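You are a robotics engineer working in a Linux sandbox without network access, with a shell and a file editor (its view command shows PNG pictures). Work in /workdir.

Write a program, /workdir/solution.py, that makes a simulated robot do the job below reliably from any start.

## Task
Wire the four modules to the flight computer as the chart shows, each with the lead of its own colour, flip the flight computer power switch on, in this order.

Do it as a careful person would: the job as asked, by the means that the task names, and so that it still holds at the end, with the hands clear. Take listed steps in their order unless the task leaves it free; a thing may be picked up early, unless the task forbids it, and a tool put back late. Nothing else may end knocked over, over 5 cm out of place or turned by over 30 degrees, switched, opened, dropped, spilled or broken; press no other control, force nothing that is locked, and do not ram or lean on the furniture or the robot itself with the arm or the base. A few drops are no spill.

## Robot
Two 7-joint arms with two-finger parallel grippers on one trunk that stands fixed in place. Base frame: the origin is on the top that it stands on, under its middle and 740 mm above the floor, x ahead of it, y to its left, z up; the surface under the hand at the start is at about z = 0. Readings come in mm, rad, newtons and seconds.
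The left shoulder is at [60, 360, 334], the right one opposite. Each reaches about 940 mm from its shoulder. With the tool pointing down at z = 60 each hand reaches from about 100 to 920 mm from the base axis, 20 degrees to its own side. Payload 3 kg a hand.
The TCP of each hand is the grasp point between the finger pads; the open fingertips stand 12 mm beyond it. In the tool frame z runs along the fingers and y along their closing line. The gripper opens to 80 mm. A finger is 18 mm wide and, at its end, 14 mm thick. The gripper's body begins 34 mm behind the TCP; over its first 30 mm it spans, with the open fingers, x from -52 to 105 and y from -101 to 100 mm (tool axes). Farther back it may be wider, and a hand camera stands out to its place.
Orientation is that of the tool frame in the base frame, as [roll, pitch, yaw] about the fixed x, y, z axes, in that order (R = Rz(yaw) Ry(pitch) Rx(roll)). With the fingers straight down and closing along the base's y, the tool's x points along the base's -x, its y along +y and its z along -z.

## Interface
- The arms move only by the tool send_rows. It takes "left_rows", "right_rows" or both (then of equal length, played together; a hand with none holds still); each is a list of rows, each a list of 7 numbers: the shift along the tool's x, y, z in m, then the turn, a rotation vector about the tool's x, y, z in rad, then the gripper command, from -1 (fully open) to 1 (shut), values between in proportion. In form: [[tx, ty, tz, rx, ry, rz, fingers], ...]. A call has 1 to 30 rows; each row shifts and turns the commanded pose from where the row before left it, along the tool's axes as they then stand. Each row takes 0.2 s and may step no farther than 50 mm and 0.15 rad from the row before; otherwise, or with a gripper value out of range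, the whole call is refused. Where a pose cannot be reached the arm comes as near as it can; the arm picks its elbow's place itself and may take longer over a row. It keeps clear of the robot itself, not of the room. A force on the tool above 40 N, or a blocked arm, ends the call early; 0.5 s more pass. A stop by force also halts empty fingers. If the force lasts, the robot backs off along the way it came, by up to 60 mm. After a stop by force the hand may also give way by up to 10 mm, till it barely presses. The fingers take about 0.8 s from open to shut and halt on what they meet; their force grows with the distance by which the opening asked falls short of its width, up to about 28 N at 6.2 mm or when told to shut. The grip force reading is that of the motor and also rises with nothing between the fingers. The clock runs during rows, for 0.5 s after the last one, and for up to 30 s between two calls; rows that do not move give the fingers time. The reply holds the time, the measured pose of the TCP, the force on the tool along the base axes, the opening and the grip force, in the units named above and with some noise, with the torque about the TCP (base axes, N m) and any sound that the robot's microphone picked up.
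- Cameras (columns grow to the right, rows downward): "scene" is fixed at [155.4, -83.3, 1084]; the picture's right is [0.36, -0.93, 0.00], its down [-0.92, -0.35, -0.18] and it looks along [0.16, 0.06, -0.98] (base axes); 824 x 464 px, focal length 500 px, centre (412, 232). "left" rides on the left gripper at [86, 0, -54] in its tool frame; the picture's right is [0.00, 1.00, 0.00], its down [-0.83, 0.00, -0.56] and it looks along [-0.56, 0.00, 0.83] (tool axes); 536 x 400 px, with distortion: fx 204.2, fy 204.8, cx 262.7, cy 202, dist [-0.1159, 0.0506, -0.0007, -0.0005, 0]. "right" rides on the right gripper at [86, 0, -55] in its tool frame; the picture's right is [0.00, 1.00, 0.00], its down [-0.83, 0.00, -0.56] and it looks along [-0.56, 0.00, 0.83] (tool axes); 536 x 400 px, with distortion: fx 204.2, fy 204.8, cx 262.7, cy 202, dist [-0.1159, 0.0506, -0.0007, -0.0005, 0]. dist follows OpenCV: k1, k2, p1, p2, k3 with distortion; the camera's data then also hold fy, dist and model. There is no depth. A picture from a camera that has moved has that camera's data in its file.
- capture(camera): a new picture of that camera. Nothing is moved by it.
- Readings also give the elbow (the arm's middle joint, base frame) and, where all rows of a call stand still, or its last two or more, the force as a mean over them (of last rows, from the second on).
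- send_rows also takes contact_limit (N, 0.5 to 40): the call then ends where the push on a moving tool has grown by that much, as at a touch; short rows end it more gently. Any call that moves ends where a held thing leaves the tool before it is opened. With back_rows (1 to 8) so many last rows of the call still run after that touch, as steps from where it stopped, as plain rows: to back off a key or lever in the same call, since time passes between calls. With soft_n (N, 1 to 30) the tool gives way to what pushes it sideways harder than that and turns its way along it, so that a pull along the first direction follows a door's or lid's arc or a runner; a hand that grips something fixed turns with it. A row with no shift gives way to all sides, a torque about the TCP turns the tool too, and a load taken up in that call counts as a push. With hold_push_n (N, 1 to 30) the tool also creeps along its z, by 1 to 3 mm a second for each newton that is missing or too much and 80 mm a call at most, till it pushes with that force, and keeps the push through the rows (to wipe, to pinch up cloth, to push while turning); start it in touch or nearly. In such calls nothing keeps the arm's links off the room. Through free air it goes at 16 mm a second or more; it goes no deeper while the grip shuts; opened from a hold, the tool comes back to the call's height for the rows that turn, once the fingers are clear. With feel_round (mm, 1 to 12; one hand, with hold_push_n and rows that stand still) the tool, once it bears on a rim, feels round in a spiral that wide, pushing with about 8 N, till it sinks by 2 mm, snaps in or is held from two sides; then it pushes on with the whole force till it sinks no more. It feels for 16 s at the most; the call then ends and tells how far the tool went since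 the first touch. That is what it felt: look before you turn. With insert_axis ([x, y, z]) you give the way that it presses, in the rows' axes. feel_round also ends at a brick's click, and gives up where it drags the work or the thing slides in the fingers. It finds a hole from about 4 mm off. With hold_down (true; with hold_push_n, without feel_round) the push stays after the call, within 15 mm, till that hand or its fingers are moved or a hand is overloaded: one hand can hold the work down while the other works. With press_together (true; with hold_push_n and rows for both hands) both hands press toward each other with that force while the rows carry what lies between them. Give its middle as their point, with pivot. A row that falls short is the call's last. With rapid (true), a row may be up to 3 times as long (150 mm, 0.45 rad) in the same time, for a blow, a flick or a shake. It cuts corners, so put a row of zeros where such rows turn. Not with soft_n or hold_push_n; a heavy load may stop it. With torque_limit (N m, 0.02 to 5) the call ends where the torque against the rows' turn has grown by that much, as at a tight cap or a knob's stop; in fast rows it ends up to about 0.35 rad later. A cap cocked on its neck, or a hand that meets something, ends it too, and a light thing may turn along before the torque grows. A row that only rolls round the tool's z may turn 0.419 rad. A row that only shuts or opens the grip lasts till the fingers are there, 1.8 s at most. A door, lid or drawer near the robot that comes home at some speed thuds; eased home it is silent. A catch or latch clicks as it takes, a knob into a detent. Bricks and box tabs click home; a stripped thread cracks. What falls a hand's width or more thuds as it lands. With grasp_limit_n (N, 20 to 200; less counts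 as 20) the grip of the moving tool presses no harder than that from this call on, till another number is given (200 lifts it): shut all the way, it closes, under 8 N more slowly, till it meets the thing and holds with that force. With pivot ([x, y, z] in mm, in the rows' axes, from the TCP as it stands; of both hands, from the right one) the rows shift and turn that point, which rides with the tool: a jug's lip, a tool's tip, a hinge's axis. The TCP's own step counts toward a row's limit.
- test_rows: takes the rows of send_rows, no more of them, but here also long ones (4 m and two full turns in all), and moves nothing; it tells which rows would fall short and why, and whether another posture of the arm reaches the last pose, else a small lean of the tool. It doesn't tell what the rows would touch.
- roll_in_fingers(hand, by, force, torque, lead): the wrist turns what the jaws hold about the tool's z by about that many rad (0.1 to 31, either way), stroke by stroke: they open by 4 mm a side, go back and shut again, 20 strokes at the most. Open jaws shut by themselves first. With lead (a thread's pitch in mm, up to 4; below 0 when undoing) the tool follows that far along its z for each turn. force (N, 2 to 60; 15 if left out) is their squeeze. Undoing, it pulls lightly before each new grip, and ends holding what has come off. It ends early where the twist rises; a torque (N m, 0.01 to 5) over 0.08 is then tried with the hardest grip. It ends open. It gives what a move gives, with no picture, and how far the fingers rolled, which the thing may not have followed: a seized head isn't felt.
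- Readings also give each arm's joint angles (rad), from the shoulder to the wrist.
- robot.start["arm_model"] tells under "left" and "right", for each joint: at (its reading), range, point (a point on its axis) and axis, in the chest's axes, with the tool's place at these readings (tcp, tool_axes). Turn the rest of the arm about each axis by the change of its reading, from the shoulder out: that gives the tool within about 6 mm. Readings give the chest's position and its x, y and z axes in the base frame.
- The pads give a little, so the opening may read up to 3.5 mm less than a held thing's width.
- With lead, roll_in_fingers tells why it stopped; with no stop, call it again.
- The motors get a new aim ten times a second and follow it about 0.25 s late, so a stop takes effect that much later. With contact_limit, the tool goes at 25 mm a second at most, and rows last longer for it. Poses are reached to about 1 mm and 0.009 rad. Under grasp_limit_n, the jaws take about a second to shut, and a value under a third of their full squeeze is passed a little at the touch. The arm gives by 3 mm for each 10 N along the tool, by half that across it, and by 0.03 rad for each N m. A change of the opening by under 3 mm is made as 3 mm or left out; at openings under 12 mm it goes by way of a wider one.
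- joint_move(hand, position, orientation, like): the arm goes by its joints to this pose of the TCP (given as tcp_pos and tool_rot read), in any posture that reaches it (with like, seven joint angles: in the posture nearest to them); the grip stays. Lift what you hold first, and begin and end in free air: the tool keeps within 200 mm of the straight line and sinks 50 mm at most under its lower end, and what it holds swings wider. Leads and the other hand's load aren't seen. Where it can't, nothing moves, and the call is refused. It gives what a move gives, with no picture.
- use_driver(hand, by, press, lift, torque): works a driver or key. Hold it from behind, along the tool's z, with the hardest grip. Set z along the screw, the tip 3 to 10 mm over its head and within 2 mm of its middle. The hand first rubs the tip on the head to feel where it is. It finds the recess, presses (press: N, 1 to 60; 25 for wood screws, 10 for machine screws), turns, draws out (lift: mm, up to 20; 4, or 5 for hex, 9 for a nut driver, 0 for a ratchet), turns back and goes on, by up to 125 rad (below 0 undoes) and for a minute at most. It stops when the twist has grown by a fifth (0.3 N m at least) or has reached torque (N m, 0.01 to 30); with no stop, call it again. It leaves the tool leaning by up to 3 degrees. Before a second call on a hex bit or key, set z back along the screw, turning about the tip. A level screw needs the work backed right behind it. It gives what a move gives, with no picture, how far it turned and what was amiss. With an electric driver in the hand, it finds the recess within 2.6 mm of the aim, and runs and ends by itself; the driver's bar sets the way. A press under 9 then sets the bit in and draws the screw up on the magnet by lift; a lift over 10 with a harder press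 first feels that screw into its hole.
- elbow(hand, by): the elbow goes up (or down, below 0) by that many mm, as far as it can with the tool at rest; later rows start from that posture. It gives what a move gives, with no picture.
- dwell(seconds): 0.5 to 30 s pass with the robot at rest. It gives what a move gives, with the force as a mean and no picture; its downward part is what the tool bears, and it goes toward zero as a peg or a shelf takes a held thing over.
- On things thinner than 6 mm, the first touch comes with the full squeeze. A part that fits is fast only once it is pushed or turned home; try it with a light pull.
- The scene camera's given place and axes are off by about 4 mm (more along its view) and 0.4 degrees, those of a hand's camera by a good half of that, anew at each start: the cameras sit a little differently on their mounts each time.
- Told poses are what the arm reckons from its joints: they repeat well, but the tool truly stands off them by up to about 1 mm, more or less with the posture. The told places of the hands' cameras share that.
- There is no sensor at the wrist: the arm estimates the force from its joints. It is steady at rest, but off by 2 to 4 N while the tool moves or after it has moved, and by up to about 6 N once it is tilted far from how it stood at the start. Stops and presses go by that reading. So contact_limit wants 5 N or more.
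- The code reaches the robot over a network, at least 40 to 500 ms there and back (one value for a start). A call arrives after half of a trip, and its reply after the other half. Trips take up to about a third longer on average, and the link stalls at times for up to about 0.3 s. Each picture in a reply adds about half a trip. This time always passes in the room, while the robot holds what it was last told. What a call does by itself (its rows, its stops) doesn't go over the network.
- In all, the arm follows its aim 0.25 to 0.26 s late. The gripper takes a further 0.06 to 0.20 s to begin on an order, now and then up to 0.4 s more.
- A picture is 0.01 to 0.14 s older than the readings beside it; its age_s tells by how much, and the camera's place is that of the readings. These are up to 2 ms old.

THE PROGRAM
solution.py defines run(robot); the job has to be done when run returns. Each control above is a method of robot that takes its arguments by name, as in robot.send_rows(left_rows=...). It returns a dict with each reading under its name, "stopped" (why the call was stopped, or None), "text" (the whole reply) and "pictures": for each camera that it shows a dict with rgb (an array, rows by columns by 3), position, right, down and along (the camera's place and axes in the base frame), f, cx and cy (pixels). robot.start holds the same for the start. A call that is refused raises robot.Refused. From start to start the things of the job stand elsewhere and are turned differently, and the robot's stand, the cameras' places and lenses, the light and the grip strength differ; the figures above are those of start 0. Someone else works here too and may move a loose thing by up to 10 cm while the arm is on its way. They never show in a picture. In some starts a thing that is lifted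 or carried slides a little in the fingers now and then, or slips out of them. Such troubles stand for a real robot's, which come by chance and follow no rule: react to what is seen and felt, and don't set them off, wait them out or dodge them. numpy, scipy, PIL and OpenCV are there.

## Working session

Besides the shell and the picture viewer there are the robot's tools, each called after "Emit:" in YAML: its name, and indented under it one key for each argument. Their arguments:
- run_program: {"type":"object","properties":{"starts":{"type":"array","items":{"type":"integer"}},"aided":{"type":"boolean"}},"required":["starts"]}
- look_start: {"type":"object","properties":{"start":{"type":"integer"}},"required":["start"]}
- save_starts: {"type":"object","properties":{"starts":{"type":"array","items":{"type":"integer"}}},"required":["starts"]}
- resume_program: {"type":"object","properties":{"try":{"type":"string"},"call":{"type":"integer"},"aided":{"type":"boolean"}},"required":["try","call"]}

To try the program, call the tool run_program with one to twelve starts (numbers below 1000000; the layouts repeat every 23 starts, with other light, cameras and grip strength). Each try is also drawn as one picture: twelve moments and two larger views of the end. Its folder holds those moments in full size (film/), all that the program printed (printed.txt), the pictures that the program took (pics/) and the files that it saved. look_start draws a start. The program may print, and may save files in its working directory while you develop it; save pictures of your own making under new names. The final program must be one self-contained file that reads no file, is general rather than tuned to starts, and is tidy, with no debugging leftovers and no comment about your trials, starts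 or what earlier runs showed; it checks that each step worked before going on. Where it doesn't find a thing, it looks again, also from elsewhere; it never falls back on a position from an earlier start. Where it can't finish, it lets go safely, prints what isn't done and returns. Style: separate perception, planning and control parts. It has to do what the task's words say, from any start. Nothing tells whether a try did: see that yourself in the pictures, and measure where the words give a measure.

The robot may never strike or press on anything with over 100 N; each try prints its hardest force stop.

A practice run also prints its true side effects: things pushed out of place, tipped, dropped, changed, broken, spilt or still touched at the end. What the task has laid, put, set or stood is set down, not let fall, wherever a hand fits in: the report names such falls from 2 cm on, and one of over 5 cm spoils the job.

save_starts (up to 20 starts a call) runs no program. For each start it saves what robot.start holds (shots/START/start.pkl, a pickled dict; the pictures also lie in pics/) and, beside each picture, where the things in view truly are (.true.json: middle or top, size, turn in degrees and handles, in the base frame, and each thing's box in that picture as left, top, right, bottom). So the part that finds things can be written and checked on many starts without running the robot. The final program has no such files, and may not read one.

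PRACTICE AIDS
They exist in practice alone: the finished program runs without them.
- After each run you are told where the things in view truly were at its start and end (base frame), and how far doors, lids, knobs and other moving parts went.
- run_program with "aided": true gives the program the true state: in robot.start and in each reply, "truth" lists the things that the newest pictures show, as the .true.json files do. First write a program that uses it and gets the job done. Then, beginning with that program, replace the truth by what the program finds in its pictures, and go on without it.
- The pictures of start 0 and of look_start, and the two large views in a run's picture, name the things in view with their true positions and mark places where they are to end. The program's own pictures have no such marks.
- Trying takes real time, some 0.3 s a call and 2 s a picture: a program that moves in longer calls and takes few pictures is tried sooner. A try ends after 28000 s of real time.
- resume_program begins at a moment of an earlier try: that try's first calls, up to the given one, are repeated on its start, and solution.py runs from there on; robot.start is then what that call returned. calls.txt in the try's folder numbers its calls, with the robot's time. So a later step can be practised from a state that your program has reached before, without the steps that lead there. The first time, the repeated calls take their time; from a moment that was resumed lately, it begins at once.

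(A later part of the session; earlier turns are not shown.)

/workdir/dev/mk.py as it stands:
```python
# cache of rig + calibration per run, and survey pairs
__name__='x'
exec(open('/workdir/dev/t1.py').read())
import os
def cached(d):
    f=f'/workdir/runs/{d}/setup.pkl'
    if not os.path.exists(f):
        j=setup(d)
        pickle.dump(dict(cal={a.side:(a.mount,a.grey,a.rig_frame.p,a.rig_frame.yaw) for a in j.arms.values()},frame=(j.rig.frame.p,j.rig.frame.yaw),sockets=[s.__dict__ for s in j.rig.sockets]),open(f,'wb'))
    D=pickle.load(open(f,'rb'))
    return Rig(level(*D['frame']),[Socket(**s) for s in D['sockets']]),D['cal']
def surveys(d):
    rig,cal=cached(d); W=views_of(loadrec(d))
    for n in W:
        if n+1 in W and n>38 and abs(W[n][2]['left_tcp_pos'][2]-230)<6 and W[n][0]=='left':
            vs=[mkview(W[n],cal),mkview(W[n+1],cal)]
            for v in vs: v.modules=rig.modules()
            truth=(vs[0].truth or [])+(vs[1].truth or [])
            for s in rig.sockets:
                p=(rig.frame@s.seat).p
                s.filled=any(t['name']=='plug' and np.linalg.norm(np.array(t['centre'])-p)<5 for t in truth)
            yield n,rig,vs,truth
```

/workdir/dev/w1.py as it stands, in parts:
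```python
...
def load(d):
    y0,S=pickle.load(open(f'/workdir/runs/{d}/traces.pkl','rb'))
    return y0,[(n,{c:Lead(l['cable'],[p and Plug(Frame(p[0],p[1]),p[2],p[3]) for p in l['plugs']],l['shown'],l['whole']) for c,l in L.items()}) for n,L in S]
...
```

Emit:
run_program:
  starts: [1000,1003,1005,1007,1009,1011,1013,1015,1017,1019,1021,1022]

```text
start 1000: the program ran to its end; ended at 1135 s after 664 calls; force stops 0; side effects: none; picture: runs/030_start1000/film.png
truly, at the start (base frame, mm): data lead middle [151.0, -27.0, 3.0]; plug middle [265.0, 45.0, 8.0], turned -89.0 degrees; plug middle [280.0, -72.0, 7.0], turned -80.0 degrees; data lead middle [330.0, -274.0, 3.0]; plug middle [465.0, -251.0, 7.0], turned -108.0 degrees; plug middle [428.0, -370.0, 7.0], turned -108.0 degrees; data lead middle [168.0, 109.0, 4.0]; plug middle [235.0, 230.0, 7.0], turned -56.0 degrees; plug middle [304.0, 127.0, 7.0], turned -58.0 degrees; data lead middle [244.0, -94.0, 4.0]; plug middle [362.0, -26.0, 7.0], turned -86.0 degrees; plug middle [370.0, -150.0, 7.0], turned -86.0 degrees; flight computer power switch middle [497.0, -70.0, 72.0], turned to -0.0 degrees (shut 0.0, open 50.0); brushless motor middle [764.0, 262.0, 178.0], turned 70.0 degrees; propeller balancer test button middle [810.0, 18.0, 197.0], slid to -0.0 (shut 0.0, open 3.0); sanding stick middle [845.0, 105.0, 167.0], turned 3.0 degrees
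truly, at the end (base frame, mm): data lead middle [363.0, 131.0, 9.0]; plug middle [440.0, 310.0, 24.0], turned -90.0 degrees; plug middle [440.0, -48.0, 24.0], turned -90.0 degrees; data lead middle [318.0, 136.0, 9.0]; plug middle [440.0, 190.0, 24.0], turned -90.0 degrees; plug middle [440.0, 80.0, 24.0], turned -90.0 degrees; data lead middle [318.0, -139.0, 11.0]; plug middle [440.0, -80.0, 25.0], turned -90.0 degrees; plug middle [440.0, -190.0, 24.0], turned -90.0 degrees; data lead middle [349.0, -145.0, 10.0]; plug middle [440.0, 16.0, 24.0], turned -90.0 degrees; plug middle [440.0, -310.0, 24.0], turned -91.0 degrees; flight computer power switch middle [513.0, -70.0, 72.0], turned to 49.9 degrees (shut 0.0, open 50.0)
truly, parts that move: flight computer power switch turns from 0 (shut) to 50 (open) degrees: -0 at the start, -0 to 49.9 on the way, 49.9 at the end; propeller balancer test button slides from 0 (shut) to 3 (open) mm: -0 at the start, -0 to -0 on the way, -0 at the end
Looking again, as the plug does not lie free where it was seen.
Done: all is wired and the power is on.

start 1003: the program ran to its end; ended at 1339 s after 851 calls; force stops 1, the hardest at 40 N; side effects: none; picture: runs/030_start1003/film.png
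truly, at the start (base frame, mm): data lead middle [275.0, 117.0, 4.0]; plug middle [384.0, 193.0, 7.0], turned -84.0 degrees; plug middle [410.0, 72.0, 7.0], turned -84.0 degrees; data lead middle [285.0, -207.0, 4.0]; plug middle [420.0, -235.0, 7.0], turned -125.0 degrees; plug middle [342.0, -332.0, 7.0], turned -130.0 degrees; data lead middle [250.0, 246.0, 4.0]; plug middle [338.0, 359.0, 7.0], turned -63.0 degrees; plug middle [379.0, 244.0, 7.0], turned -59.0 degrees; data lead middle [270.0, -154.0, 3.0]; plug middle [347.0, -39.0, 7.0], turned -62.0 degrees; plug middle [407.0, -149.0, 7.0], turned -61.0 degrees; flight computer power switch middle [497.0, -70.0, 72.0], turned to -0.0 degrees (shut 0.0, open 50.0); wiring chart middle [624.0, 0.0, 171.0], turned -90.0 degrees; brushless motor middle [764.0, 262.0, 178.0], turned 70.0 degrees; servo middle [880.0, 260.0, 179.0], turned 10.0 degrees
truly, at the end (base frame, mm): data lead middle [361.0, 130.0, 9.0]; plug middle [440.0, 309.0, 24.0], turned -89.0 degrees; plug middle [440.0, -48.0, 24.0], turned -90.0 degrees; data lead middle [321.0, 128.0, 9.0]; plug middle [440.0, 190.0, 24.0], turned -90.0 degrees; plug middle [440.0, 80.0, 24.0], turned -90.0 degrees; data lead middle [318.0, -131.0, 9.0]; plug middle [440.0, -80.0, 25.0], turned -91.0 degrees; plug middle [440.0, -190.0, 24.0], turned -90.0 degrees; data lead middle [348.0, -146.0, 14.0]; plug middle [440.0, 16.0, 24.0], turned -90.0 degrees; plug middle [440.0, -310.0, 24.0], turned -90.0 degrees; flight computer power switch middle [513.0, -70.0, 72.0], turned to 49.9 degrees (shut 0.0, open 50.0)
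truly, parts that move: flight computer power switch turns from 0 (shut) to 50 (open) degrees: -0 at the start, -0 to 49.9 on the way, 49.9 at the end
Looking again, as the right arm was stopped on its way.
Looking again, as the right arm was stopped on its way.
Looking again, as the right arm was stopped on its way.
Looking again, as the right arm was stopped on its way.
Looking again, as the right arm was stopped on its way.
Looking again, as the right arm was stopped on its way.
Looking again, as the plug does not lie free where it was seen.
Looking again, as the plug does not lie free where it was seen.
Looking again, as the plug does not lie free where it was seen.
Looking again, as the plug does not lie free where it was seen.
Done: all is wired and the power is on.

start 1005: the program ran to its end; ended at 1186 s after 630 calls; force stops 0; side effects: none; picture: runs/030_start1005/film.png
truly, at the start (base frame, mm): data lead middle [210.0, 87.0, 3.0]; plug middle [319.0, 177.0, 7.0], turned -75.0 degrees; plug middle [340.0, 55.0, 7.0], turned -75.0 degrees; data lead middle [256.0, -326.0, 3.0]; plug middle [331.0, -210.0, 7.0], turned -60.0 degrees; plug middle [394.0, -318.0, 7.0], turned -60.0 degrees; data lead middle [315.0, 248.0, 6.0]; plug middle [458.0, 256.0, 7.0], turned -121.0 degrees; plug middle [394.0, 149.0, 7.0], turned -121.0 degrees; data lead middle [211.0, -10.0, 5.0]; plug middle [335.0, -26.0, 7.0], turned -132.0 degrees; plug middle [286.0, -136.0, 7.0], turned -125.0 degrees; flight computer power switch middle [497.0, -70.0, 72.0], turned to -0.0 degrees (shut 0.0, open 50.0); brushless motor middle [764.0, 262.0, 178.0], turned 70.0 degrees; brushless motor middle [756.0, 182.0, 178.0], turned 110.0 degrees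; wiring chart middle [624.0, 0.0, 171.0], turned -90.0 degrees
truly, at the end (base frame, mm): data lead middle [362.0, 130.0, 9.0]; plug middle [440.0, 310.0, 24.0], turned -89.0 degrees; plug middle [440.0, -48.0, 24.0], turned -90.0 degrees; data lead middle [318.0, 132.0, 10.0]; plug middle [440.0, 190.0, 25.0], turned -90.0 degrees; plug middle [440.0, 80.0, 24.0], turned -90.0 degrees; data lead middle [321.0, -151.0, 14.0]; plug middle [440.0, -80.0, 25.0], turned -90.0 degrees; plug middle [440.0, -190.0, 24.0], turned -90.0 degrees; data lead middle [348.0, -145.0, 9.0]; plug middle [440.0, 16.0, 24.0], turned -90.0 degrees; plug middle [440.0, -310.0, 24.0], turned -90.0 degrees; flight computer power switch middle [513.0, -70.0, 72.0], turned to 49.9 degrees (shut 0.0, open 50.0)
truly, parts that move: flight computer power switch turns from 0 (shut) to 50 (open) degrees: -0 at the start, -0 to 49.9 on the way, 49.9 at the end
Done: all is wired and the power is on.

start 1007: the program ran to its end; ended at 983 s after 478 calls; force stops 0; side effects: none; picture: runs/030_start1007/film.png
truly, at the start (base frame, mm): data lead middle [196.0, 67.0, 3.0]; plug middle [319.0, 129.0, 7.0], turned -90.0 degrees; plug middle [319.0, 5.0, 7.0], turned -90.0 degrees; data lead middle [267.0, -326.0, 3.0]; plug middle [383.0, -252.0, 7.0], turned -84.0 degrees; plug middle [395.0, -375.0, 7.0], turned -84.0 degrees; data lead middle [283.0, 317.0, 3.0]; plug middle [407.0, 376.0, 7.0], turned -91.0 degrees; plug middle [404.0, 252.0, 7.0], turned -91.0 degrees; data lead middle [270.0, -88.0, 3.0]; plug middle [400.0, -42.0, 7.0], turned -97.0 degrees; plug middle [384.0, -165.0, 7.0], turned -97.0 degrees; flight computer power switch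 middle [497.0, -70.0, 72.0], turned to -0.0 degrees (shut 0.0, open 50.0); brushless motor middle [756.0, 182.0, 178.0], turned 110.0 degrees; brushless motor middle [764.0, 262.0, 178.0], turned 70.0 degrees; wiring chart middle [624.0, 0.0, 171.0], turned -90.0 degrees
truly, at the end (base frame, mm): data lead middle [363.0, 130.0, 9.0]; plug middle [440.0, 310.0, 24.0], turned -90.0 degrees; plug middle [440.0, -48.0, 24.0], turned -90.0 degrees; data lead middle [318.0, 132.0, 9.0]; plug middle [440.0, 190.0, 24.0], turned -90.0 degrees; plug middle [440.0, 80.0, 24.0], turned -90.0 degrees; data lead middle [318.0, -136.0, 11.0]; plug middle [440.0, -80.0, 25.0], turned -90.0 degrees; plug middle [440.0, -190.0, 24.0], turned -90.0 degrees; data lead middle [349.0, -147.0, 10.0]; plug middle [440.0, 16.0, 24.0], turned -90.0 degrees; plug middle [440.0, -310.0, 24.0], turned -90.0 degrees; flight computer power switch middle [513.0, -70.0, 72.0], turned to 49.9 degrees (shut 0.0, open 50.0)
truly, parts that move: flight computer power switch turns from 0 (shut) to 50 (open) degrees: -0 at the start, -0 to 49.9 on the way, 49.9 at the end
Done: all is wired and the power is on.

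start 1009: the program ran to its end; ended at 1119 s after 596 calls; force stops 0; side effects: none; picture: runs/030_start1009/film.png
truly, at the start (base frame, mm): data lead middle [157.0, 7.0, 3.0]; plug middle [259.0, 100.0, 7.0], turned -75.0 degrees; plug middle [292.0, -20.0, 7.0], turned -75.0 degrees; data lead middle [291.0, -170.0, 3.0]; plug middle [428.0, -181.0, 7.0], turned -121.0 degrees; plug middle [364.0, -287.0, 7.0], turned -121.0 degrees; data lead middle [272.0, 437.0, 3.0]; plug middle [409.0, 422.0, 7.0], turned -123.0 degrees; plug middle [342.0, 318.0, 7.0], turned -123.0 degrees; data lead middle [298.0, -74.0, 5.0]; plug middle [386.0, 28.0, 7.0], turned -68.0 degrees; plug middle [433.0, -87.0, 7.0], turned -68.0 degrees; flight computer power switch middle [497.0, -20.0, 72.0], turned to -0.0 degrees (shut 0.0, open 50.0); brushless motor middle [764.0, 312.0, 178.0], turned 70.0 degrees; brushless motor middle [756.0, 232.0, 178.0], turned 110.0 degrees; wiring chart middle [624.0, 50.0, 171.0], turned -90.0 degrees
truly, at the end (base frame, mm): data lead middle [362.0, 180.0, 9.0]; plug middle [440.0, 360.0, 24.0], turned -89.0 degrees; plug middle [440.0, 2.0, 24.0], turned -90.0 degrees; data lead middle [319.0, 190.0, 10.0]; plug middle [441.0, 240.0, 24.0], turned -90.0 degrees; plug middle [440.0, 130.0, 24.0], turned -90.0 degrees; data lead middle [318.0, -85.0, 11.0]; plug middle [440.0, -30.0, 25.0], turned -90.0 degrees; plug middle [440.0, -140.0, 24.0], turned -90.0 degrees; data lead middle [349.0, -96.0, 9.0]; plug middle [440.0, 66.0, 24.0], turned -89.0 degrees; plug middle [440.0, -260.0, 24.0], turned -90.0 degrees; flight computer power switch middle [513.0, -20.0, 72.0], turned to 49.9 degrees (shut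 0.0, open 50.0)
truly, parts that move: flight computer power switch turns from 0 (shut) to 50 (open) degrees: -0 at the start, -0 to 49.9 on the way, 49.9 at the end
Done: all is wired and the power is on.

start 1011: the program ran to its end; ended at 934 s after 549 calls; force stops 0; side effects: none; picture: runs/030_start1011/film.png
truly, at the start (base frame, mm): data lead middle [244.0, 119.0, 3.0]; plug middle [382.0, 126.0, 7.0], turned -114.0 degrees; plug middle [332.0, 13.0, 7.0], turned -114.0 degrees; data lead middle [153.0, -181.0, 3.0]; plug middle [275.0, -118.0, 7.0], turned -90.0 degrees; plug middle [276.0, -242.0, 7.0], turned -90.0 degrees; data lead middle [356.0, 250.0, 3.0]; plug middle [461.0, 339.0, 7.0], turned -76.0 degrees; plug middle [490.0, 219.0, 7.0], turned -76.0 degrees; data lead middle [230.0, 23.0, 4.0]; plug middle [359.0, 70.0, 7.0], turned -96.0 degrees; plug middle [345.0, -53.0, 7.0], turned -96.0 degrees; flight computer power switch middle [497.0, 30.0, 72.0], turned to -0.0 degrees (shut 0.0, open 50.0); wiring chart middle [624.0, 100.0, 171.0], turned -90.0 degrees; brushless motor middle [764.0, 362.0, 178.0], turned 70.0 degrees; brushless motor middle [756.0, 282.0, 178.0], turned 110.0 degrees
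truly, at the end (base frame, mm): data lead middle [359.0, 233.0, 9.0]; plug middle [440.0, 410.0, 24.0], turned -90.0 degrees; plug middle [439.0, 54.0, 25.0], turned -95.0 degrees; data lead middle [318.0, 235.0, 10.0]; plug middle [440.0, 290.0, 25.0], turned -89.0 degrees; plug middle [440.0, 180.0, 24.0], turned -90.0 degrees; data lead middle [318.0, -38.0, 11.0]; plug middle [440.0, 20.0, 24.0], turned -90.0 degrees; plug middle [440.0, -90.0, 24.0], turned -90.0 degrees; data lead middle [348.0, -47.0, 10.0]; plug middle [440.0, 116.0, 24.0], turned -90.0 degrees; plug middle [440.0, -210.0, 24.0], turned -90.0 degrees; flight computer power switch middle [513.0, 30.0, 72.0], turned to 49.9 degrees (shut 0.0, open 50.0)
truly, parts that move: flight computer power switch turns from 0 (shut) to 50 (open) degrees: -0 at the start, -0 to 49.9 on the way, 49.9 at the end
Done: all is wired and the power is on.

start 1013: the program ran to its end; ended at 825 s after 491 calls; force stops 0; side effects: none; picture: runs/030_start1013/film.png
truly, at the start (base frame, mm): data lead middle [245.0, 133.0, 3.0]; plug middle [368.0, 196.0, 7.0], turned -90.0 degrees; plug middle [368.0, 72.0, 7.0], turned -91.0 degrees; data lead middle [406.0, -272.0, 3.0]; plug middle [545.0, -287.0, 7.0], turned -124.0 degrees; plug middle [475.0, -389.0, 7.0], turned -124.0 degrees; data lead middle [319.0, 381.0, 3.0]; plug middle [457.0, 383.0, 7.0], turned -116.0 degrees; plug middle [402.0, 271.0, 7.0], turned -116.0 degrees; data lead middle [275.0, -4.0, 3.0]; plug middle [414.0, 14.0, 7.0], turned -111.0 degrees; plug middle [369.0, -101.0, 7.0], turned -111.0 degrees; flight computer power switch middle [497.0, -70.0, 72.0], turned to -0.0 degrees (shut 0.0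, open 50.0); wiring chart middle [624.0, 0.0, 171.0], turned -90.0 degrees; brushless motor middle [764.0, 262.0, 178.0], turned 70.0 degrees; propeller middle [880.0, -210.0, 168.0], turned -2.0 degrees
truly, at the end (base frame, mm): data lead middle [362.0, 130.0, 9.0]; plug middle [440.0, 310.0, 24.0], turned -89.0 degrees; plug middle [440.0, -48.0, 24.0], turned -90.0 degrees; data lead middle [318.0, 132.0, 10.0]; plug middle [440.0, 190.0, 24.0], turned -90.0 degrees; plug middle [440.0, 80.0, 24.0], turned -90.0 degrees; data lead middle [318.0, -136.0, 10.0]; plug middle [440.0, -80.0, 25.0], turned -90.0 degrees; plug middle [440.0, -190.0, 24.0], turned -90.0 degrees; data lead middle [348.0, -147.0, 10.0]; plug middle [440.0, 16.0, 24.0], turned -90.0 degrees; plug middle [440.0, -310.0, 23.0], turned -91.0 degrees; flight computer power switch middle [513.0, -70.0, 72.0], turned to 49.9 degrees (shut 0.0, open 50.0)
truly, parts that move: flight computer power switch turns from 0 (shut) to 50 (open) degrees: -0 at the start, -0 to 49.9 on the way, 49.9 at the end
Done: all is wired and the power is on.

start 1015: the program ran to its end; ended at 1029 s after 580 calls; force stops 0; side effects: none; picture: runs/030_start1015/film.png
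truly, at the start (base frame, mm): data lead middle [172.0, -97.0, 3.0]; plug middle [249.0, 17.0, 7.0], turned -60.0 degrees; plug middle [310.0, -91.0, 7.0], turned -60.0 degrees; data lead middle [342.0, -347.0, 3.0]; plug middle [445.0, -256.0, 7.0], turned -75.0 degrees; plug middle [477.0, -376.0, 7.0], turned -75.0 degrees; data lead middle [282.0, 328.0, 3.0]; plug middle [418.0, 304.0, 7.0], turned -127.0 degrees; plug middle [344.0, 205.0, 7.0], turned -127.0 degrees; data lead middle [301.0, -26.0, 4.0]; plug middle [430.0, -6.0, 7.0], turned -113.0 degrees; plug middle [381.0, -120.0, 7.0], turned -113.0 degrees; flight computer power switch middle [497.0, -70.0, 72.0], turned to -0.0 degrees (shut 0.0, open 50.0); wiring chart middle [624.0, 0.0, 171.0], turned -90.0 degrees; brushless motor middle [764.0, 262.0, 178.0], turned 70.0 degrees; propeller middle [880.0, -210.0, 168.0], turned -2.0 degrees
truly, at the end (base frame, mm): data lead middle [363.0, 130.0, 9.0]; plug middle [440.0, 310.0, 24.0], turned -90.0 degrees; plug middle [440.0, -48.0, 24.0], turned -90.0 degrees; data lead middle [318.0, 137.0, 9.0]; plug middle [441.0, 190.0, 24.0], turned -90.0 degrees; plug middle [440.0, 80.0, 24.0], turned -90.0 degrees; data lead middle [318.0, -136.0, 10.0]; plug middle [440.0, -80.0, 25.0], turned -90.0 degrees; plug middle [440.0, -190.0, 24.0], turned -90.0 degrees; data lead middle [355.0, -145.0, 9.0]; plug middle [440.0, 16.0, 24.0], turned -90.0 degrees; plug middle [441.0, -310.0, 24.0], turned -90.0 degrees; flight computer power switch middle [513.0, -70.0, 72.0], turned to 49.9 degrees (shut 0.0, open 50.0)
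truly, parts that move: flight computer power switch turns from 0 (shut) to 50 (open) degrees: -0 at the start, -0 to 49.9 on the way, 49.9 at the end
Done: all is wired and the power is on.

start 1017: the program ran to its end; ended at 1187 s after 576 calls; force stops 0; side effects: none; picture: runs/030_start1017/film.png
truly, at the start (base frame, mm): data lead middle [207.0, 36.0, 4.0]; plug middle [343.0, 58.0, 7.0], turned -107.0 degrees; plug middle [306.0, -60.0, 7.0], turned -108.0 degrees; data lead middle [361.0, -348.0, 3.0]; plug middle [466.0, -258.0, 7.0], turned -76.0 degrees; plug middle [496.0, -379.0, 7.0], turned -76.0 degrees; data lead middle [267.0, 206.0, 3.0]; plug middle [376.0, 291.0, 7.0], turned -79.0 degrees; plug middle [400.0, 169.0, 7.0], turned -79.0 degrees; data lead middle [206.0, -71.0, 3.0]; plug middle [329.0, -10.0, 7.0], turned -90.0 degrees; plug middle [328.0, -134.0, 7.0], turned -90.0 degrees; flight computer power switch middle [497.0, -70.0, 72.0], turned to -0.0 degrees (shut 0.0, open 50.0); brushless motor middle [764.0, 262.0, 178.0], turned 70.0 degrees; brushless motor middle [756.0, 182.0, 178.0], turned 110.0 degrees; servo middle [870.0, 190.0, 179.0], turned -8.0 degrees
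truly, at the end (base frame, mm): data lead middle [362.0, 130.0, 9.0]; plug middle [440.0, 310.0, 24.0], turned -90.0 degrees; plug middle [440.0, -48.0, 24.0], turned -90.0 degrees; data lead middle [318.0, 128.0, 10.0]; plug middle [440.0, 190.0, 24.0], turned -90.0 degrees; plug middle [439.0, 80.0, 24.0], turned -89.0 degrees; data lead middle [318.0, -137.0, 10.0]; plug middle [440.0, -80.0, 25.0], turned -90.0 degrees; plug middle [440.0, -190.0, 23.0], turned -90.0 degrees; data lead middle [348.0, -147.0, 10.0]; plug middle [440.0, 16.0, 24.0], turned -90.0 degrees; plug middle [440.0, -310.0, 24.0], turned -90.0 degrees; flight computer power switch middle [513.0, -70.0, 72.0], turned to 49.9 degrees (shut 0.0, open 50.0)
truly, parts that move: flight computer power switch turns from 0 (shut) to 50 (open) degrees: -0 at the start, -0 to 49.9 on the way, 49.9 at the end
Done: all is wired and the power is on.

start 1019: the program ran to its end; ended at 936 s after 584 calls; force stops 0; side effects: none; picture: runs/030_start1019/film.png
truly, at the start (base frame, mm): data lead middle [211.0, 156.0, 5.0]; plug middle [337.0, 211.0, 7.0], turned -93.0 degrees; plug middle [331.0, 87.0, 7.0], turned -91.0 degrees; data lead middle [256.0, -223.0, 3.0]; plug middle [386.0, -178.0, 7.0], turned -98.0 degrees; plug middle [369.0, -301.0, 7.0], turned -98.0 degrees; data lead middle [268.0, 203.0, 3.0]; plug middle [372.0, 311.0, 7.0], turned -68.0 degrees; plug middle [387.0, 192.0, 7.0], turned -61.0 degrees; data lead middle [289.0, 69.0, 3.0]; plug middle [427.0, 63.0, 7.0], turned -117.0 degrees; plug middle [366.0, -44.0, 7.0], turned -120.0 degrees; flight computer power switch middle [497.0, -20.0, 72.0], turned to -0.0 degrees (shut 0.0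, open 50.0); brushless motor middle [764.0, 312.0, 178.0], turned 70.0 degrees; propeller middle [880.0, -160.0, 168.0], turned -2.0 degrees; brushless motor middle [756.0, 232.0, 178.0], turned 110.0 degrees
truly, at the end (base frame, mm): data lead middle [362.0, 180.0, 9.0]; plug middle [440.0, 360.0, 24.0], turned -90.0 degrees; plug middle [440.0, 2.0, 24.0], turned -91.0 degrees; data lead middle [318.0, 187.0, 9.0]; plug middle [441.0, 240.0, 24.0], turned -90.0 degrees; plug middle [440.0, 130.0, 23.0], turned -90.0 degrees; data lead middle [319.0, -69.0, 11.0]; plug middle [440.0, -30.0, 25.0], turned -90.0 degrees; plug middle [440.0, -140.0, 24.0], turned -90.0 degrees; data lead middle [348.0, -96.0, 10.0]; plug middle [440.0, 66.0, 24.0], turned -90.0 degrees; plug middle [440.0, -260.0, 24.0], turned -90.0 degrees; flight computer power switch middle [513.0, -20.0, 72.0], turned to 49.9 degrees (shut 0.0, open 50.0)
truly, parts that move: flight computer power switch turns from 0 (shut) to 50 (open) degrees: -0 at the start, -0 to 49.9 on the way, 49.9 at the end
Looking again, as the plug does not lie free where it was seen.
Looking again, as the plug does not lie free where it was seen.
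Looking again, as the plug does not lie free where it was seen.
Done: all is wired and the power is on.

start 1021: the program ran to its end; ended at 1142 s after 651 calls; force stops 0; side effects: none; picture: runs/030_start1021/film.png
truly, at the start (base frame, mm): data lead middle [196.0, 164.0, 3.0]; plug middle [316.0, 230.0, 7.0], turned -88.0 degrees; plug middle [321.0, 106.0, 7.0], turned -88.0 degrees; plug middle [279.0, -115.0, 7.0], turned -89.0 degrees; data lead middle [299.0, 380.0, 3.0]; plug middle [422.0, 440.0, 7.0], turned -91.0 degrees; plug middle [421.0, 316.0, 7.0], turned -91.0 degrees; data lead middle [243.0, -52.0, 3.0]; plug middle [340.0, 36.0, 7.0], turned -70.0 degrees; plug middle [383.0, -81.0, 7.0], turned -70.0 degrees; flight computer power switch middle [497.0, 30.0, 72.0], turned to -0.0 degrees (shut 0.0, open 50.0); wiring chart middle [624.0, 100.0, 171.0], turned -90.0 degrees; brushless motor middle [764.0, 362.0, 178.0], turned 70.0 degrees; brushless motor middle [756.0, 282.0, 178.0], turned 110.0 degrees; servo middle [870.0, 290.0, 179.0], turned -8.0 degrees; sanding stick middle [845.0, 205.0, 167.0], turned 3.0 degrees
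truly, at the end (base frame, mm): data lead middle [362.0, 230.0, 9.0]; plug middle [440.0, 410.0, 24.0], turned -90.0 degrees; plug middle [440.0, 52.0, 24.0], turned -91.0 degrees; data lead middle [318.0, 232.0, 10.0]; plug middle [440.0, 290.0, 24.0], turned -90.0 degrees; plug middle [440.0, 180.0, 24.0], turned -90.0 degrees; data lead middle [323.0, -20.0, 12.0]; plug middle [440.0, 20.0, 24.0], turned -90.0 degrees; plug middle [440.0, -90.0, 24.0], turned -90.0 degrees; data lead middle [349.0, -44.0, 10.0]; plug middle [440.0, 116.0, 24.0], turned -90.0 degrees; plug middle [440.0, -210.0, 24.0], turned -90.0 degrees; flight computer power switch middle [513.0, 30.0, 72.0], turned to 49.9 degrees (shut 0.0, open 50.0)
truly, parts that move: flight computer power switch turns from 0 (shut) to 50 (open) degrees: -0 at the start, -0 to 49.9 on the way, 49.9 at the end
Looking again, as the plug does not lie free where it was seen.
Looking again, as the plug does not lie free where it was seen.
Looking again, as the plug slipped from the fingers.
Looking again, as the plug does not lie free where it was seen.
Done: all is wired and the power is on.

start 1022: the program ran to its end; ended at 936 s after 462 calls; force stops 0; side effects: none; picture: runs/030_start1022/film.png
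truly, at the start (base frame, mm): data lead middle [223.0, 73.0, 3.0]; plug middle [326.0, 165.0, 7.0], turned -75.0 degrees; plug middle [358.0, 45.0, 7.0], turned -75.0 degrees; data lead middle [259.0, -380.0, 3.0]; plug middle [352.0, -278.0, 7.0], turned -69.0 degrees; plug middle [396.0, -394.0, 7.0], turned -69.0 degrees; data lead middle [301.0, 145.0, 4.0]; plug middle [395.0, 245.0, 7.0], turned -70.0 degrees; plug middle [437.0, 128.0, 7.0], turned -70.0 degrees; data lead middle [295.0, -201.0, 3.0]; plug middle [412.0, -130.0, 7.0], turned -85.0 degrees; plug middle [422.0, -254.0, 7.0], turned -85.0 degrees; flight computer power switch middle [497.0, -70.0, 72.0], turned to -0.0 degrees (shut 0.0, open 50.0); brushless motor middle [764.0, 262.0, 178.0], turned 70.0 degrees; brushless motor middle [756.0, 182.0, 178.0], turned 110.0 degrees; servo middle [870.0, 190.0, 179.0], turned -8.0 degrees
truly, at the end (base frame, mm): data lead middle [361.0, 132.0, 10.0]; plug middle [440.0, 310.0, 24.0], turned -90.0 degrees; plug middle [439.0, -47.0, 25.0], turned -93.0 degrees; data lead middle [318.0, 128.0, 9.0]; plug middle [440.0, 190.0, 24.0], turned -90.0 degrees; plug middle [440.0, 80.0, 24.0], turned -90.0 degrees; data lead middle [318.0, -138.0, 10.0]; plug middle [440.0, -80.0, 24.0], turned -90.0 degrees; plug middle [441.0, -190.0, 24.0], turned -90.0 degrees; data lead middle [348.0, -145.0, 10.0]; plug middle [440.0, 16.0, 24.0], turned -90.0 degrees; plug middle [440.0, -310.0, 24.0], turned -90.0 degrees; flight computer power switch middle [513.0, -70.0, 72.0], turned to 49.9 degrees (shut 0.0, open 50.0)
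truly, parts that move: flight computer power switch turns from 0 (shut) to 50 (open) degrees: -0 at the start, -0 to 49.9 on the way, 49.9 at the end
Looking again, as the plug does not lie free where it was seen.
Done: all is wired and the power is on.
```

```bash
cd /workdir; ls runs/030_start1011 runs/030_start1011/film; ls runs/030_start1011/pics | tail -30 | tr '\n' ' '; tail -75 runs/030_start1011/calls.txt | cut -c1-100 | tr '\n' ';'
```

```text
runs/030_start1011:
calls.txt
film
film.png
pics
printed.txt
solution.py

runs/030_start1011/film:
00_0s.png
01_45s.png
02_70s.png
03_110s.png
04_167s.png
05_211s.png
06_300s.png
07_387s.png
08_540s.png
09_754s.png
10_837s.png
11_934s.png
564_right.json 564_right.png 567_left.json 567_left.png 569_left.json 569_left.png 571_left.json 571_left.png 573_left.json 573_left.png 575_left.json 575_left.png 577_left.json 577_left.png 580_right.json 580_right.png 582_right.json 582_right.png 585_left.json 585_left.png 587_left.json 587_left.png 589_left.json 589_left.png 595_left.json 595_left.png 597_left.json 597_left.png 600_left.json 600_left.png 475 817.0 s send_rows;476 818.2 s send_rows;477 821.0 s send_rows;478 832.5 s send_rows;479 835.1 s send_rows;480 836.1 s send_rows;481 837.4 s send_rows;482 839.1 s send_rows;483 842.5 s send_rows;484 843.7 s joint_move;485 846.6 s send_rows;486 846.8 s capture;487 846.9 s capture;488 848.4 s send_rows;489 848.5 s capture;490 848.7 s capture;491 851.9 s send_rows;492 852.6 s test_rows;493 856.4 s send_rows;494 856.5 s capture;495 858.6 s send_rows;496 858.7 s capture;497 860.1 s send_rows;498 861.9 s send_rows;499 862.9 s send_rows;500 865.9 s send_rows;501 866.0 s capture;502 868.9 s send_rows;503 869.7 s send_rows;504 870.5 s send_rows;505 871.3 s send_rows;506 874.3 s send_rows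;507 875.7 s send_rows;508 877.0 s send_rows;509 878.5 s send_rows;510 881.8 s send_rows;511 884.6 s send_rows;512 884.7 s capture;513 884.9 s capture;514 887.8 s send_rows;515 890.3 s send_rows;516 890.5 s capture;517 891.9 s send_rows;518 892.0 s capture;519 894.2 s send_rows;520 894.3 s capture;521 895.4 s send_rows;522 895.5 s capture;523 896.6 s send_rows;524 896.7 s capture;525 897.8 s send_rows;526 897.9 s capture;527 901.3 s send_rows;528 904.5 s send_rows;529 904.6 s capture;530 905.9 s send_rows;531 906.0 s capture;532 909.3 s send_rows;533 912.3 s send_rows;534 912.4 s capture;535 914.7 s send_rows;536 914.8 s capture;537 916.5 s send_rows;538 916.6 s capture;539 918.2 s send_rows;540 919.8 s send_rows;541 923.0 s send_rows;542 924.2 s send_rows;543 925.6 s send_rows;544 925.7 s capture;545 928.0 s send_rows;546 928.1 s capture;547 929.8 s send_rows;548 929.9 s capture;549 934.0 s send_rows;
```

View /workdir/runs/030_start1011/film.png

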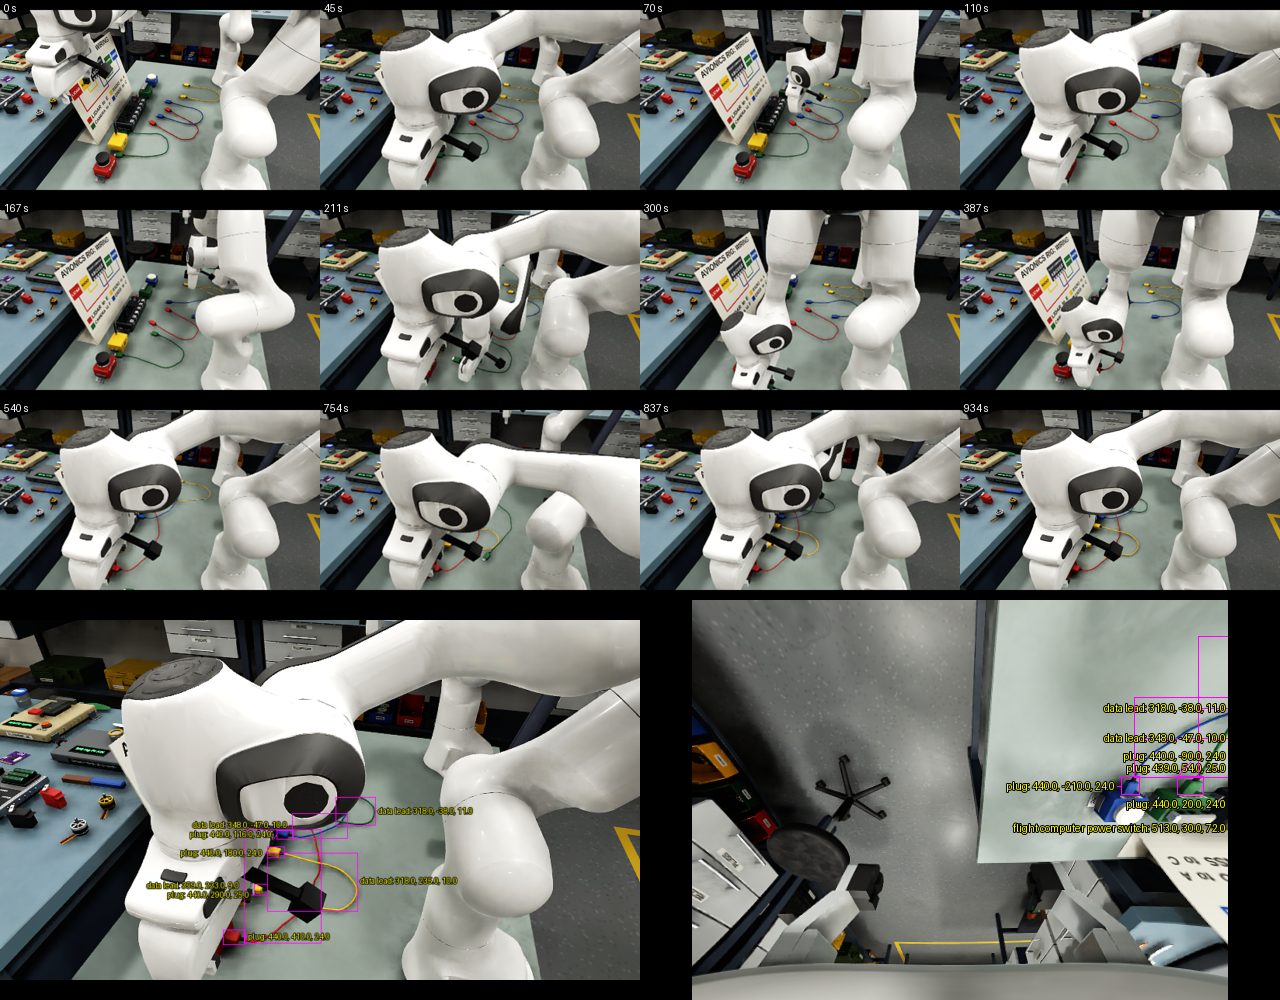

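```bash
cd /workdir && python3 - <<'E'
import cv2,numpy as np,glob,json
def show(d,k0,k1):
    fs=sorted(glob.glob(f'runs/{d}/pics/*.png'))[k0:k1]; out=[]
    for f in fs:
        j=json.load(open(f[:-4]+'.json')); print(f,np.round(j['position']))
        im=cv2.imread(f)[::-1,::-1][110:330,150:400]; im=cv2.resize(im,None,fx=2,fy=2,interpolation=cv2.INTER_CUBIC); cv2.putText(im,f[9:],(3,12),0,0.45,(255,0,255)); out.append(im)
    return out
ims=show('030_start1011',-14,-8)+show('030_start1022',-14,-8)
cv2.imwrite('v/a.png',np.vstack([np.hstack(ims[k:k+3]) for k in range(0,12,3)]))
E
```

```text
runs/030_start1011/pics/567_left.png [370. 410. 221.]
runs/030_start1011/pics/569_left.png [370. 289. 221.]
runs/030_start1011/pics/571_left.png [370. 180. 222.]
runs/030_start1011/pics/573_left.png [370. 115. 221.]
runs/030_start1011/pics/575_left.png [370.  50. 222.]
runs/030_start1011/pics/577_left.png [370.  19. 221.]
runs/030_start1022/pics/479_left.png [372. 309. 220.]
runs/030_start1022/pics/482_left.png [371. 190. 222.]
runs/030_start1022/pics/484_left.png [370.  81. 222.]
runs/030_start1022/pics/486_left.png [370.  16. 222.]
runs/030_start1022/pics/490_right.png [ 370. -308.  220.]
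runs/030_start1022/pics/492_right.png [ 369. -189.  221.]
```

View /workdir/v/a.png

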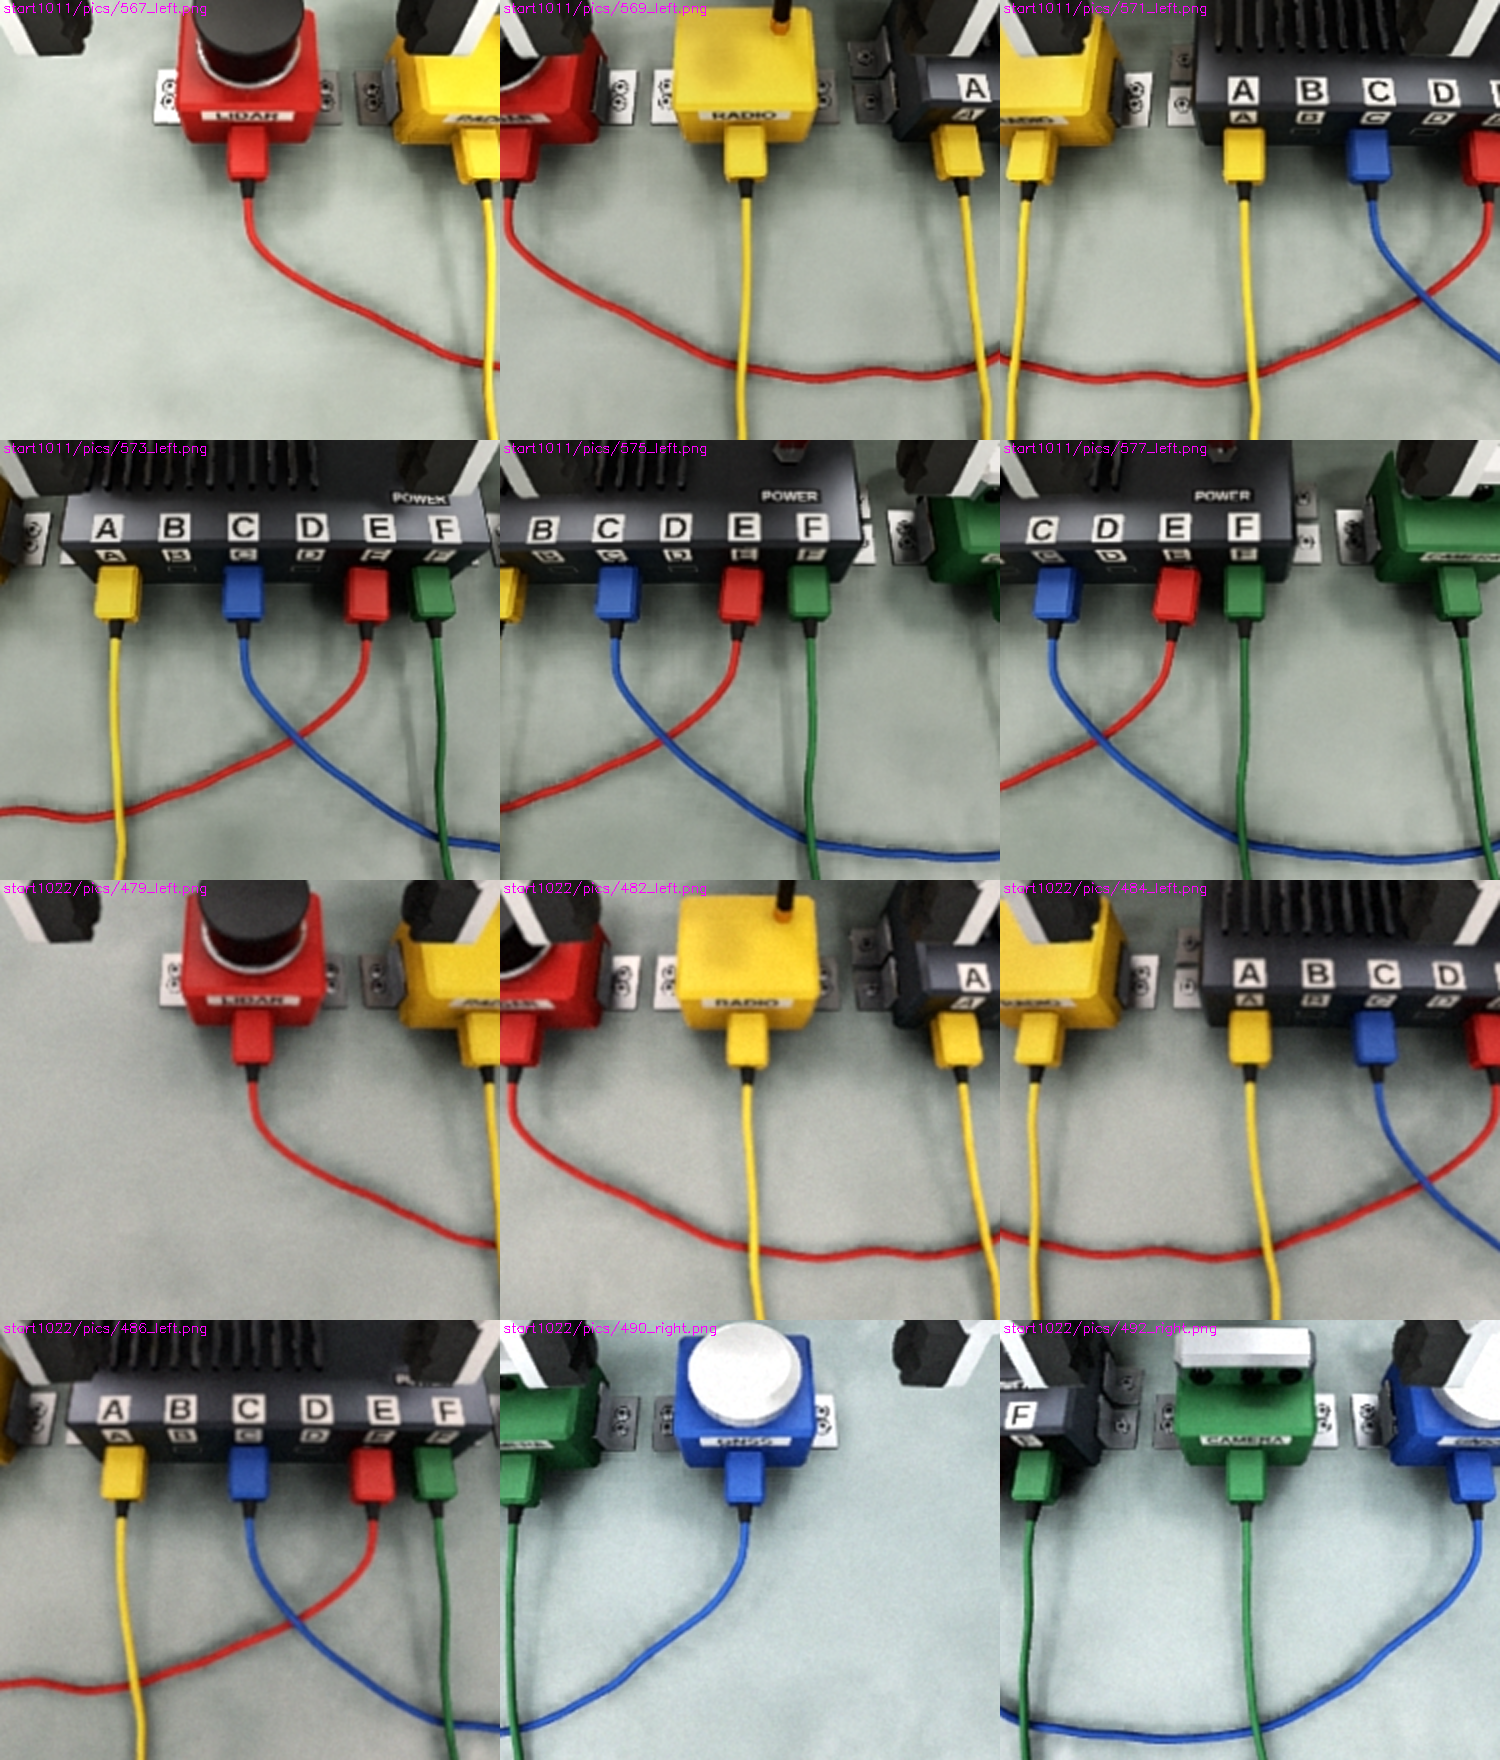

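```bash
cd /workdir && cat dev/s1.py | head -40; echo ----; cat dev/s2.py | head -40; grep -h straighten runs/02[5-8]_*/log.txt | wc -l; grep straighten runs/02[3-8]_*/log.txt | cut -c1-150
```

```text
exec(open('/workdir/dev/mk.py').read())
for d in [x.split('/')[-1] for g in sys.argv[1:] for x in sorted(glob.glob('/workdir/runs/'+g))]:
    try: rig,cal=cached(d)
    except BaseException: continue
    rec=loadrec(d); last={}; out=[]
    moves=[(int(l.split()[0][1:]),' '.join(l.split()[2:4])+(' D' if 'drag' in l else ' '+l.split(']')[1].split(maxsplit=1)[1][:10])) for l in open(f'/workdir/runs/{d}/log.txt') if ' MOVE ' in l]
    for n,(name,kw,r) in enumerate(rec):
        for t in r.get('truth') or []:
            if t['name']!='plug' or name!='capture': continue
            for s in rig.sockets:
                if np.linalg.norm(np.array(t['centre'])-(rig.frame@s.seat).p)<6:
                    y=(t['yaw']+180)%180-90
                    if abs(y-last.get(s.name,0))>=3: out.append(f"{s.name[4:10]} {last.get(s.name,'new')}>{y:.0f} #{n} after {[m for k,m in moves if k<n][-1]}")
                    last[s.name]=round(y)
    print(d[2:],'; '.join(out))
----
exec(open('/workdir/dev/mk.py').read())
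import re
rows=[]
for d in [x.split('/')[-1] for g in sys.argv[1:] for x in sorted(glob.glob('/workdir/runs/'+g))]:
    try: rig,cal=cached(d)
    except BaseException as e: continue
    rec=loadrec(d); V=views_of(rec)
    L=[l for l in open(f'/workdir/runs/{d}/log.txt') if ' sits ' in l]
    from collections import Counter
    cnt=Counter(l.split()[0] for l in L)
    for l in L:
        n=int(l.split()[0][1:])
        if n not in V: continue
        v=mkview(V[n],cal)
        if v.tool.p[2]>160: continue
        v.modules=rig.modules()
        colour=l.split()[2]
        p=np.array([float(x) for x in re.findall(r'-?[\d.]+',l.split(colour)[1])[:3]])
        fr=level(*cal[v.side][2:])
        s=min(rig.sockets,key=lambda s:np.linalg.norm(fr(s.seat.p)-p))
        seat=fr@s.seat
        tr=[t for t in v.truth or [] if t['name']=='plug' and np.linalg.norm(np.array(t['centre'])-seat.p)<8]
        if not tr: continue
        y=(tr[0]['yaw']+180)%180-90
        pose,q=fit_plug([v],colour,seat,(3,1,0.5,0.03,0.03,0.08))
        o=seat.inv@pose
        rows.append((d,n,s.name,y,np.array(tr[0]['centre']),o.p,np.degrees(o.yaw),q))
        if abs(y)>1.5 or abs(np.degrees(o.yaw))>2.5 or abs(o.p[1])>1.2: print(d,n,s.name,'true',round(y,1),np.array(tr[0]['centre']),'fit',o.p,round(np.degrees(o.yaw),1),round(q,2),flush=True)
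pickle.dump(rows,open('/workdir/dev/skew.pkl','wb'))
N=[r for r in rows if abs(r[3])<=1.5]
print(len(N),'normal: yaw',np.percentile([r[6] for r in N],[0,5,50,95,100]),'y',np.percentile([r[5][1] for r in N],[0,5,50,95,100]),'x',np.percentile([r[5][0] for r in N],[0,5,50,95,100]))
11
runs/023_start31/log.txt:#53 straighten the red module 8.0 19.1 [-1.22  0.47  0.25]
runs/024_start44/log.txt:#50 straighten the red module 8.0 19.2 [-1.29  0.37  0.34]
runs/024_start44/log.txt:#71 straighten port E 24.3 6.0 [-1.35 -0.43  0.55]
runs/025_start39/log.txt:#497 straighten the yellow module 8.0 19.0 [ 0.31  0.26 -0.47]
runs/025_start53/log.txt:    self.straighten(arm, socket, level(off.p * (1, 1, 0), off.yaw))
runs/025_start53/log.txt:  File "solution.py", line 1455, in straighten
runs/027_start119/log.txt:#572 straighten the yellow module 8.0 19.2 [ 0.09  0.36 -0.46]
runs/027_start125/log.txt:#670 straighten the red module 8.0 19.1 [ 0.98  0.12 -0.45]
runs/027_start125/log.txt:#689 straighten the blue module 8.0 19.1 [ 1.22  1.   -0.21]
runs/027_start126/log.txt:#508 straighten the yellow module 8.0 19.0 [ 0.16  0.57 -0.01]
runs/027_start127/log.txt:#418 straighten the yellow module 8.0 18.9 [ 1.02  0.06 -0.07]
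runs/027_start133/log.txt:#440 straighten the yellow module 8.0 19.1 [ 0.47  0.1  -0.63]
runs/028_start158/log.txt:#480 straighten the yellow module 8.0 19.2 [ 0.59  0.91 -0.19]
runs/028_start191/log.txt:#524 straighten the yellow module 8.0 19.2 [ 0.57 -0.14 -0.11]
```

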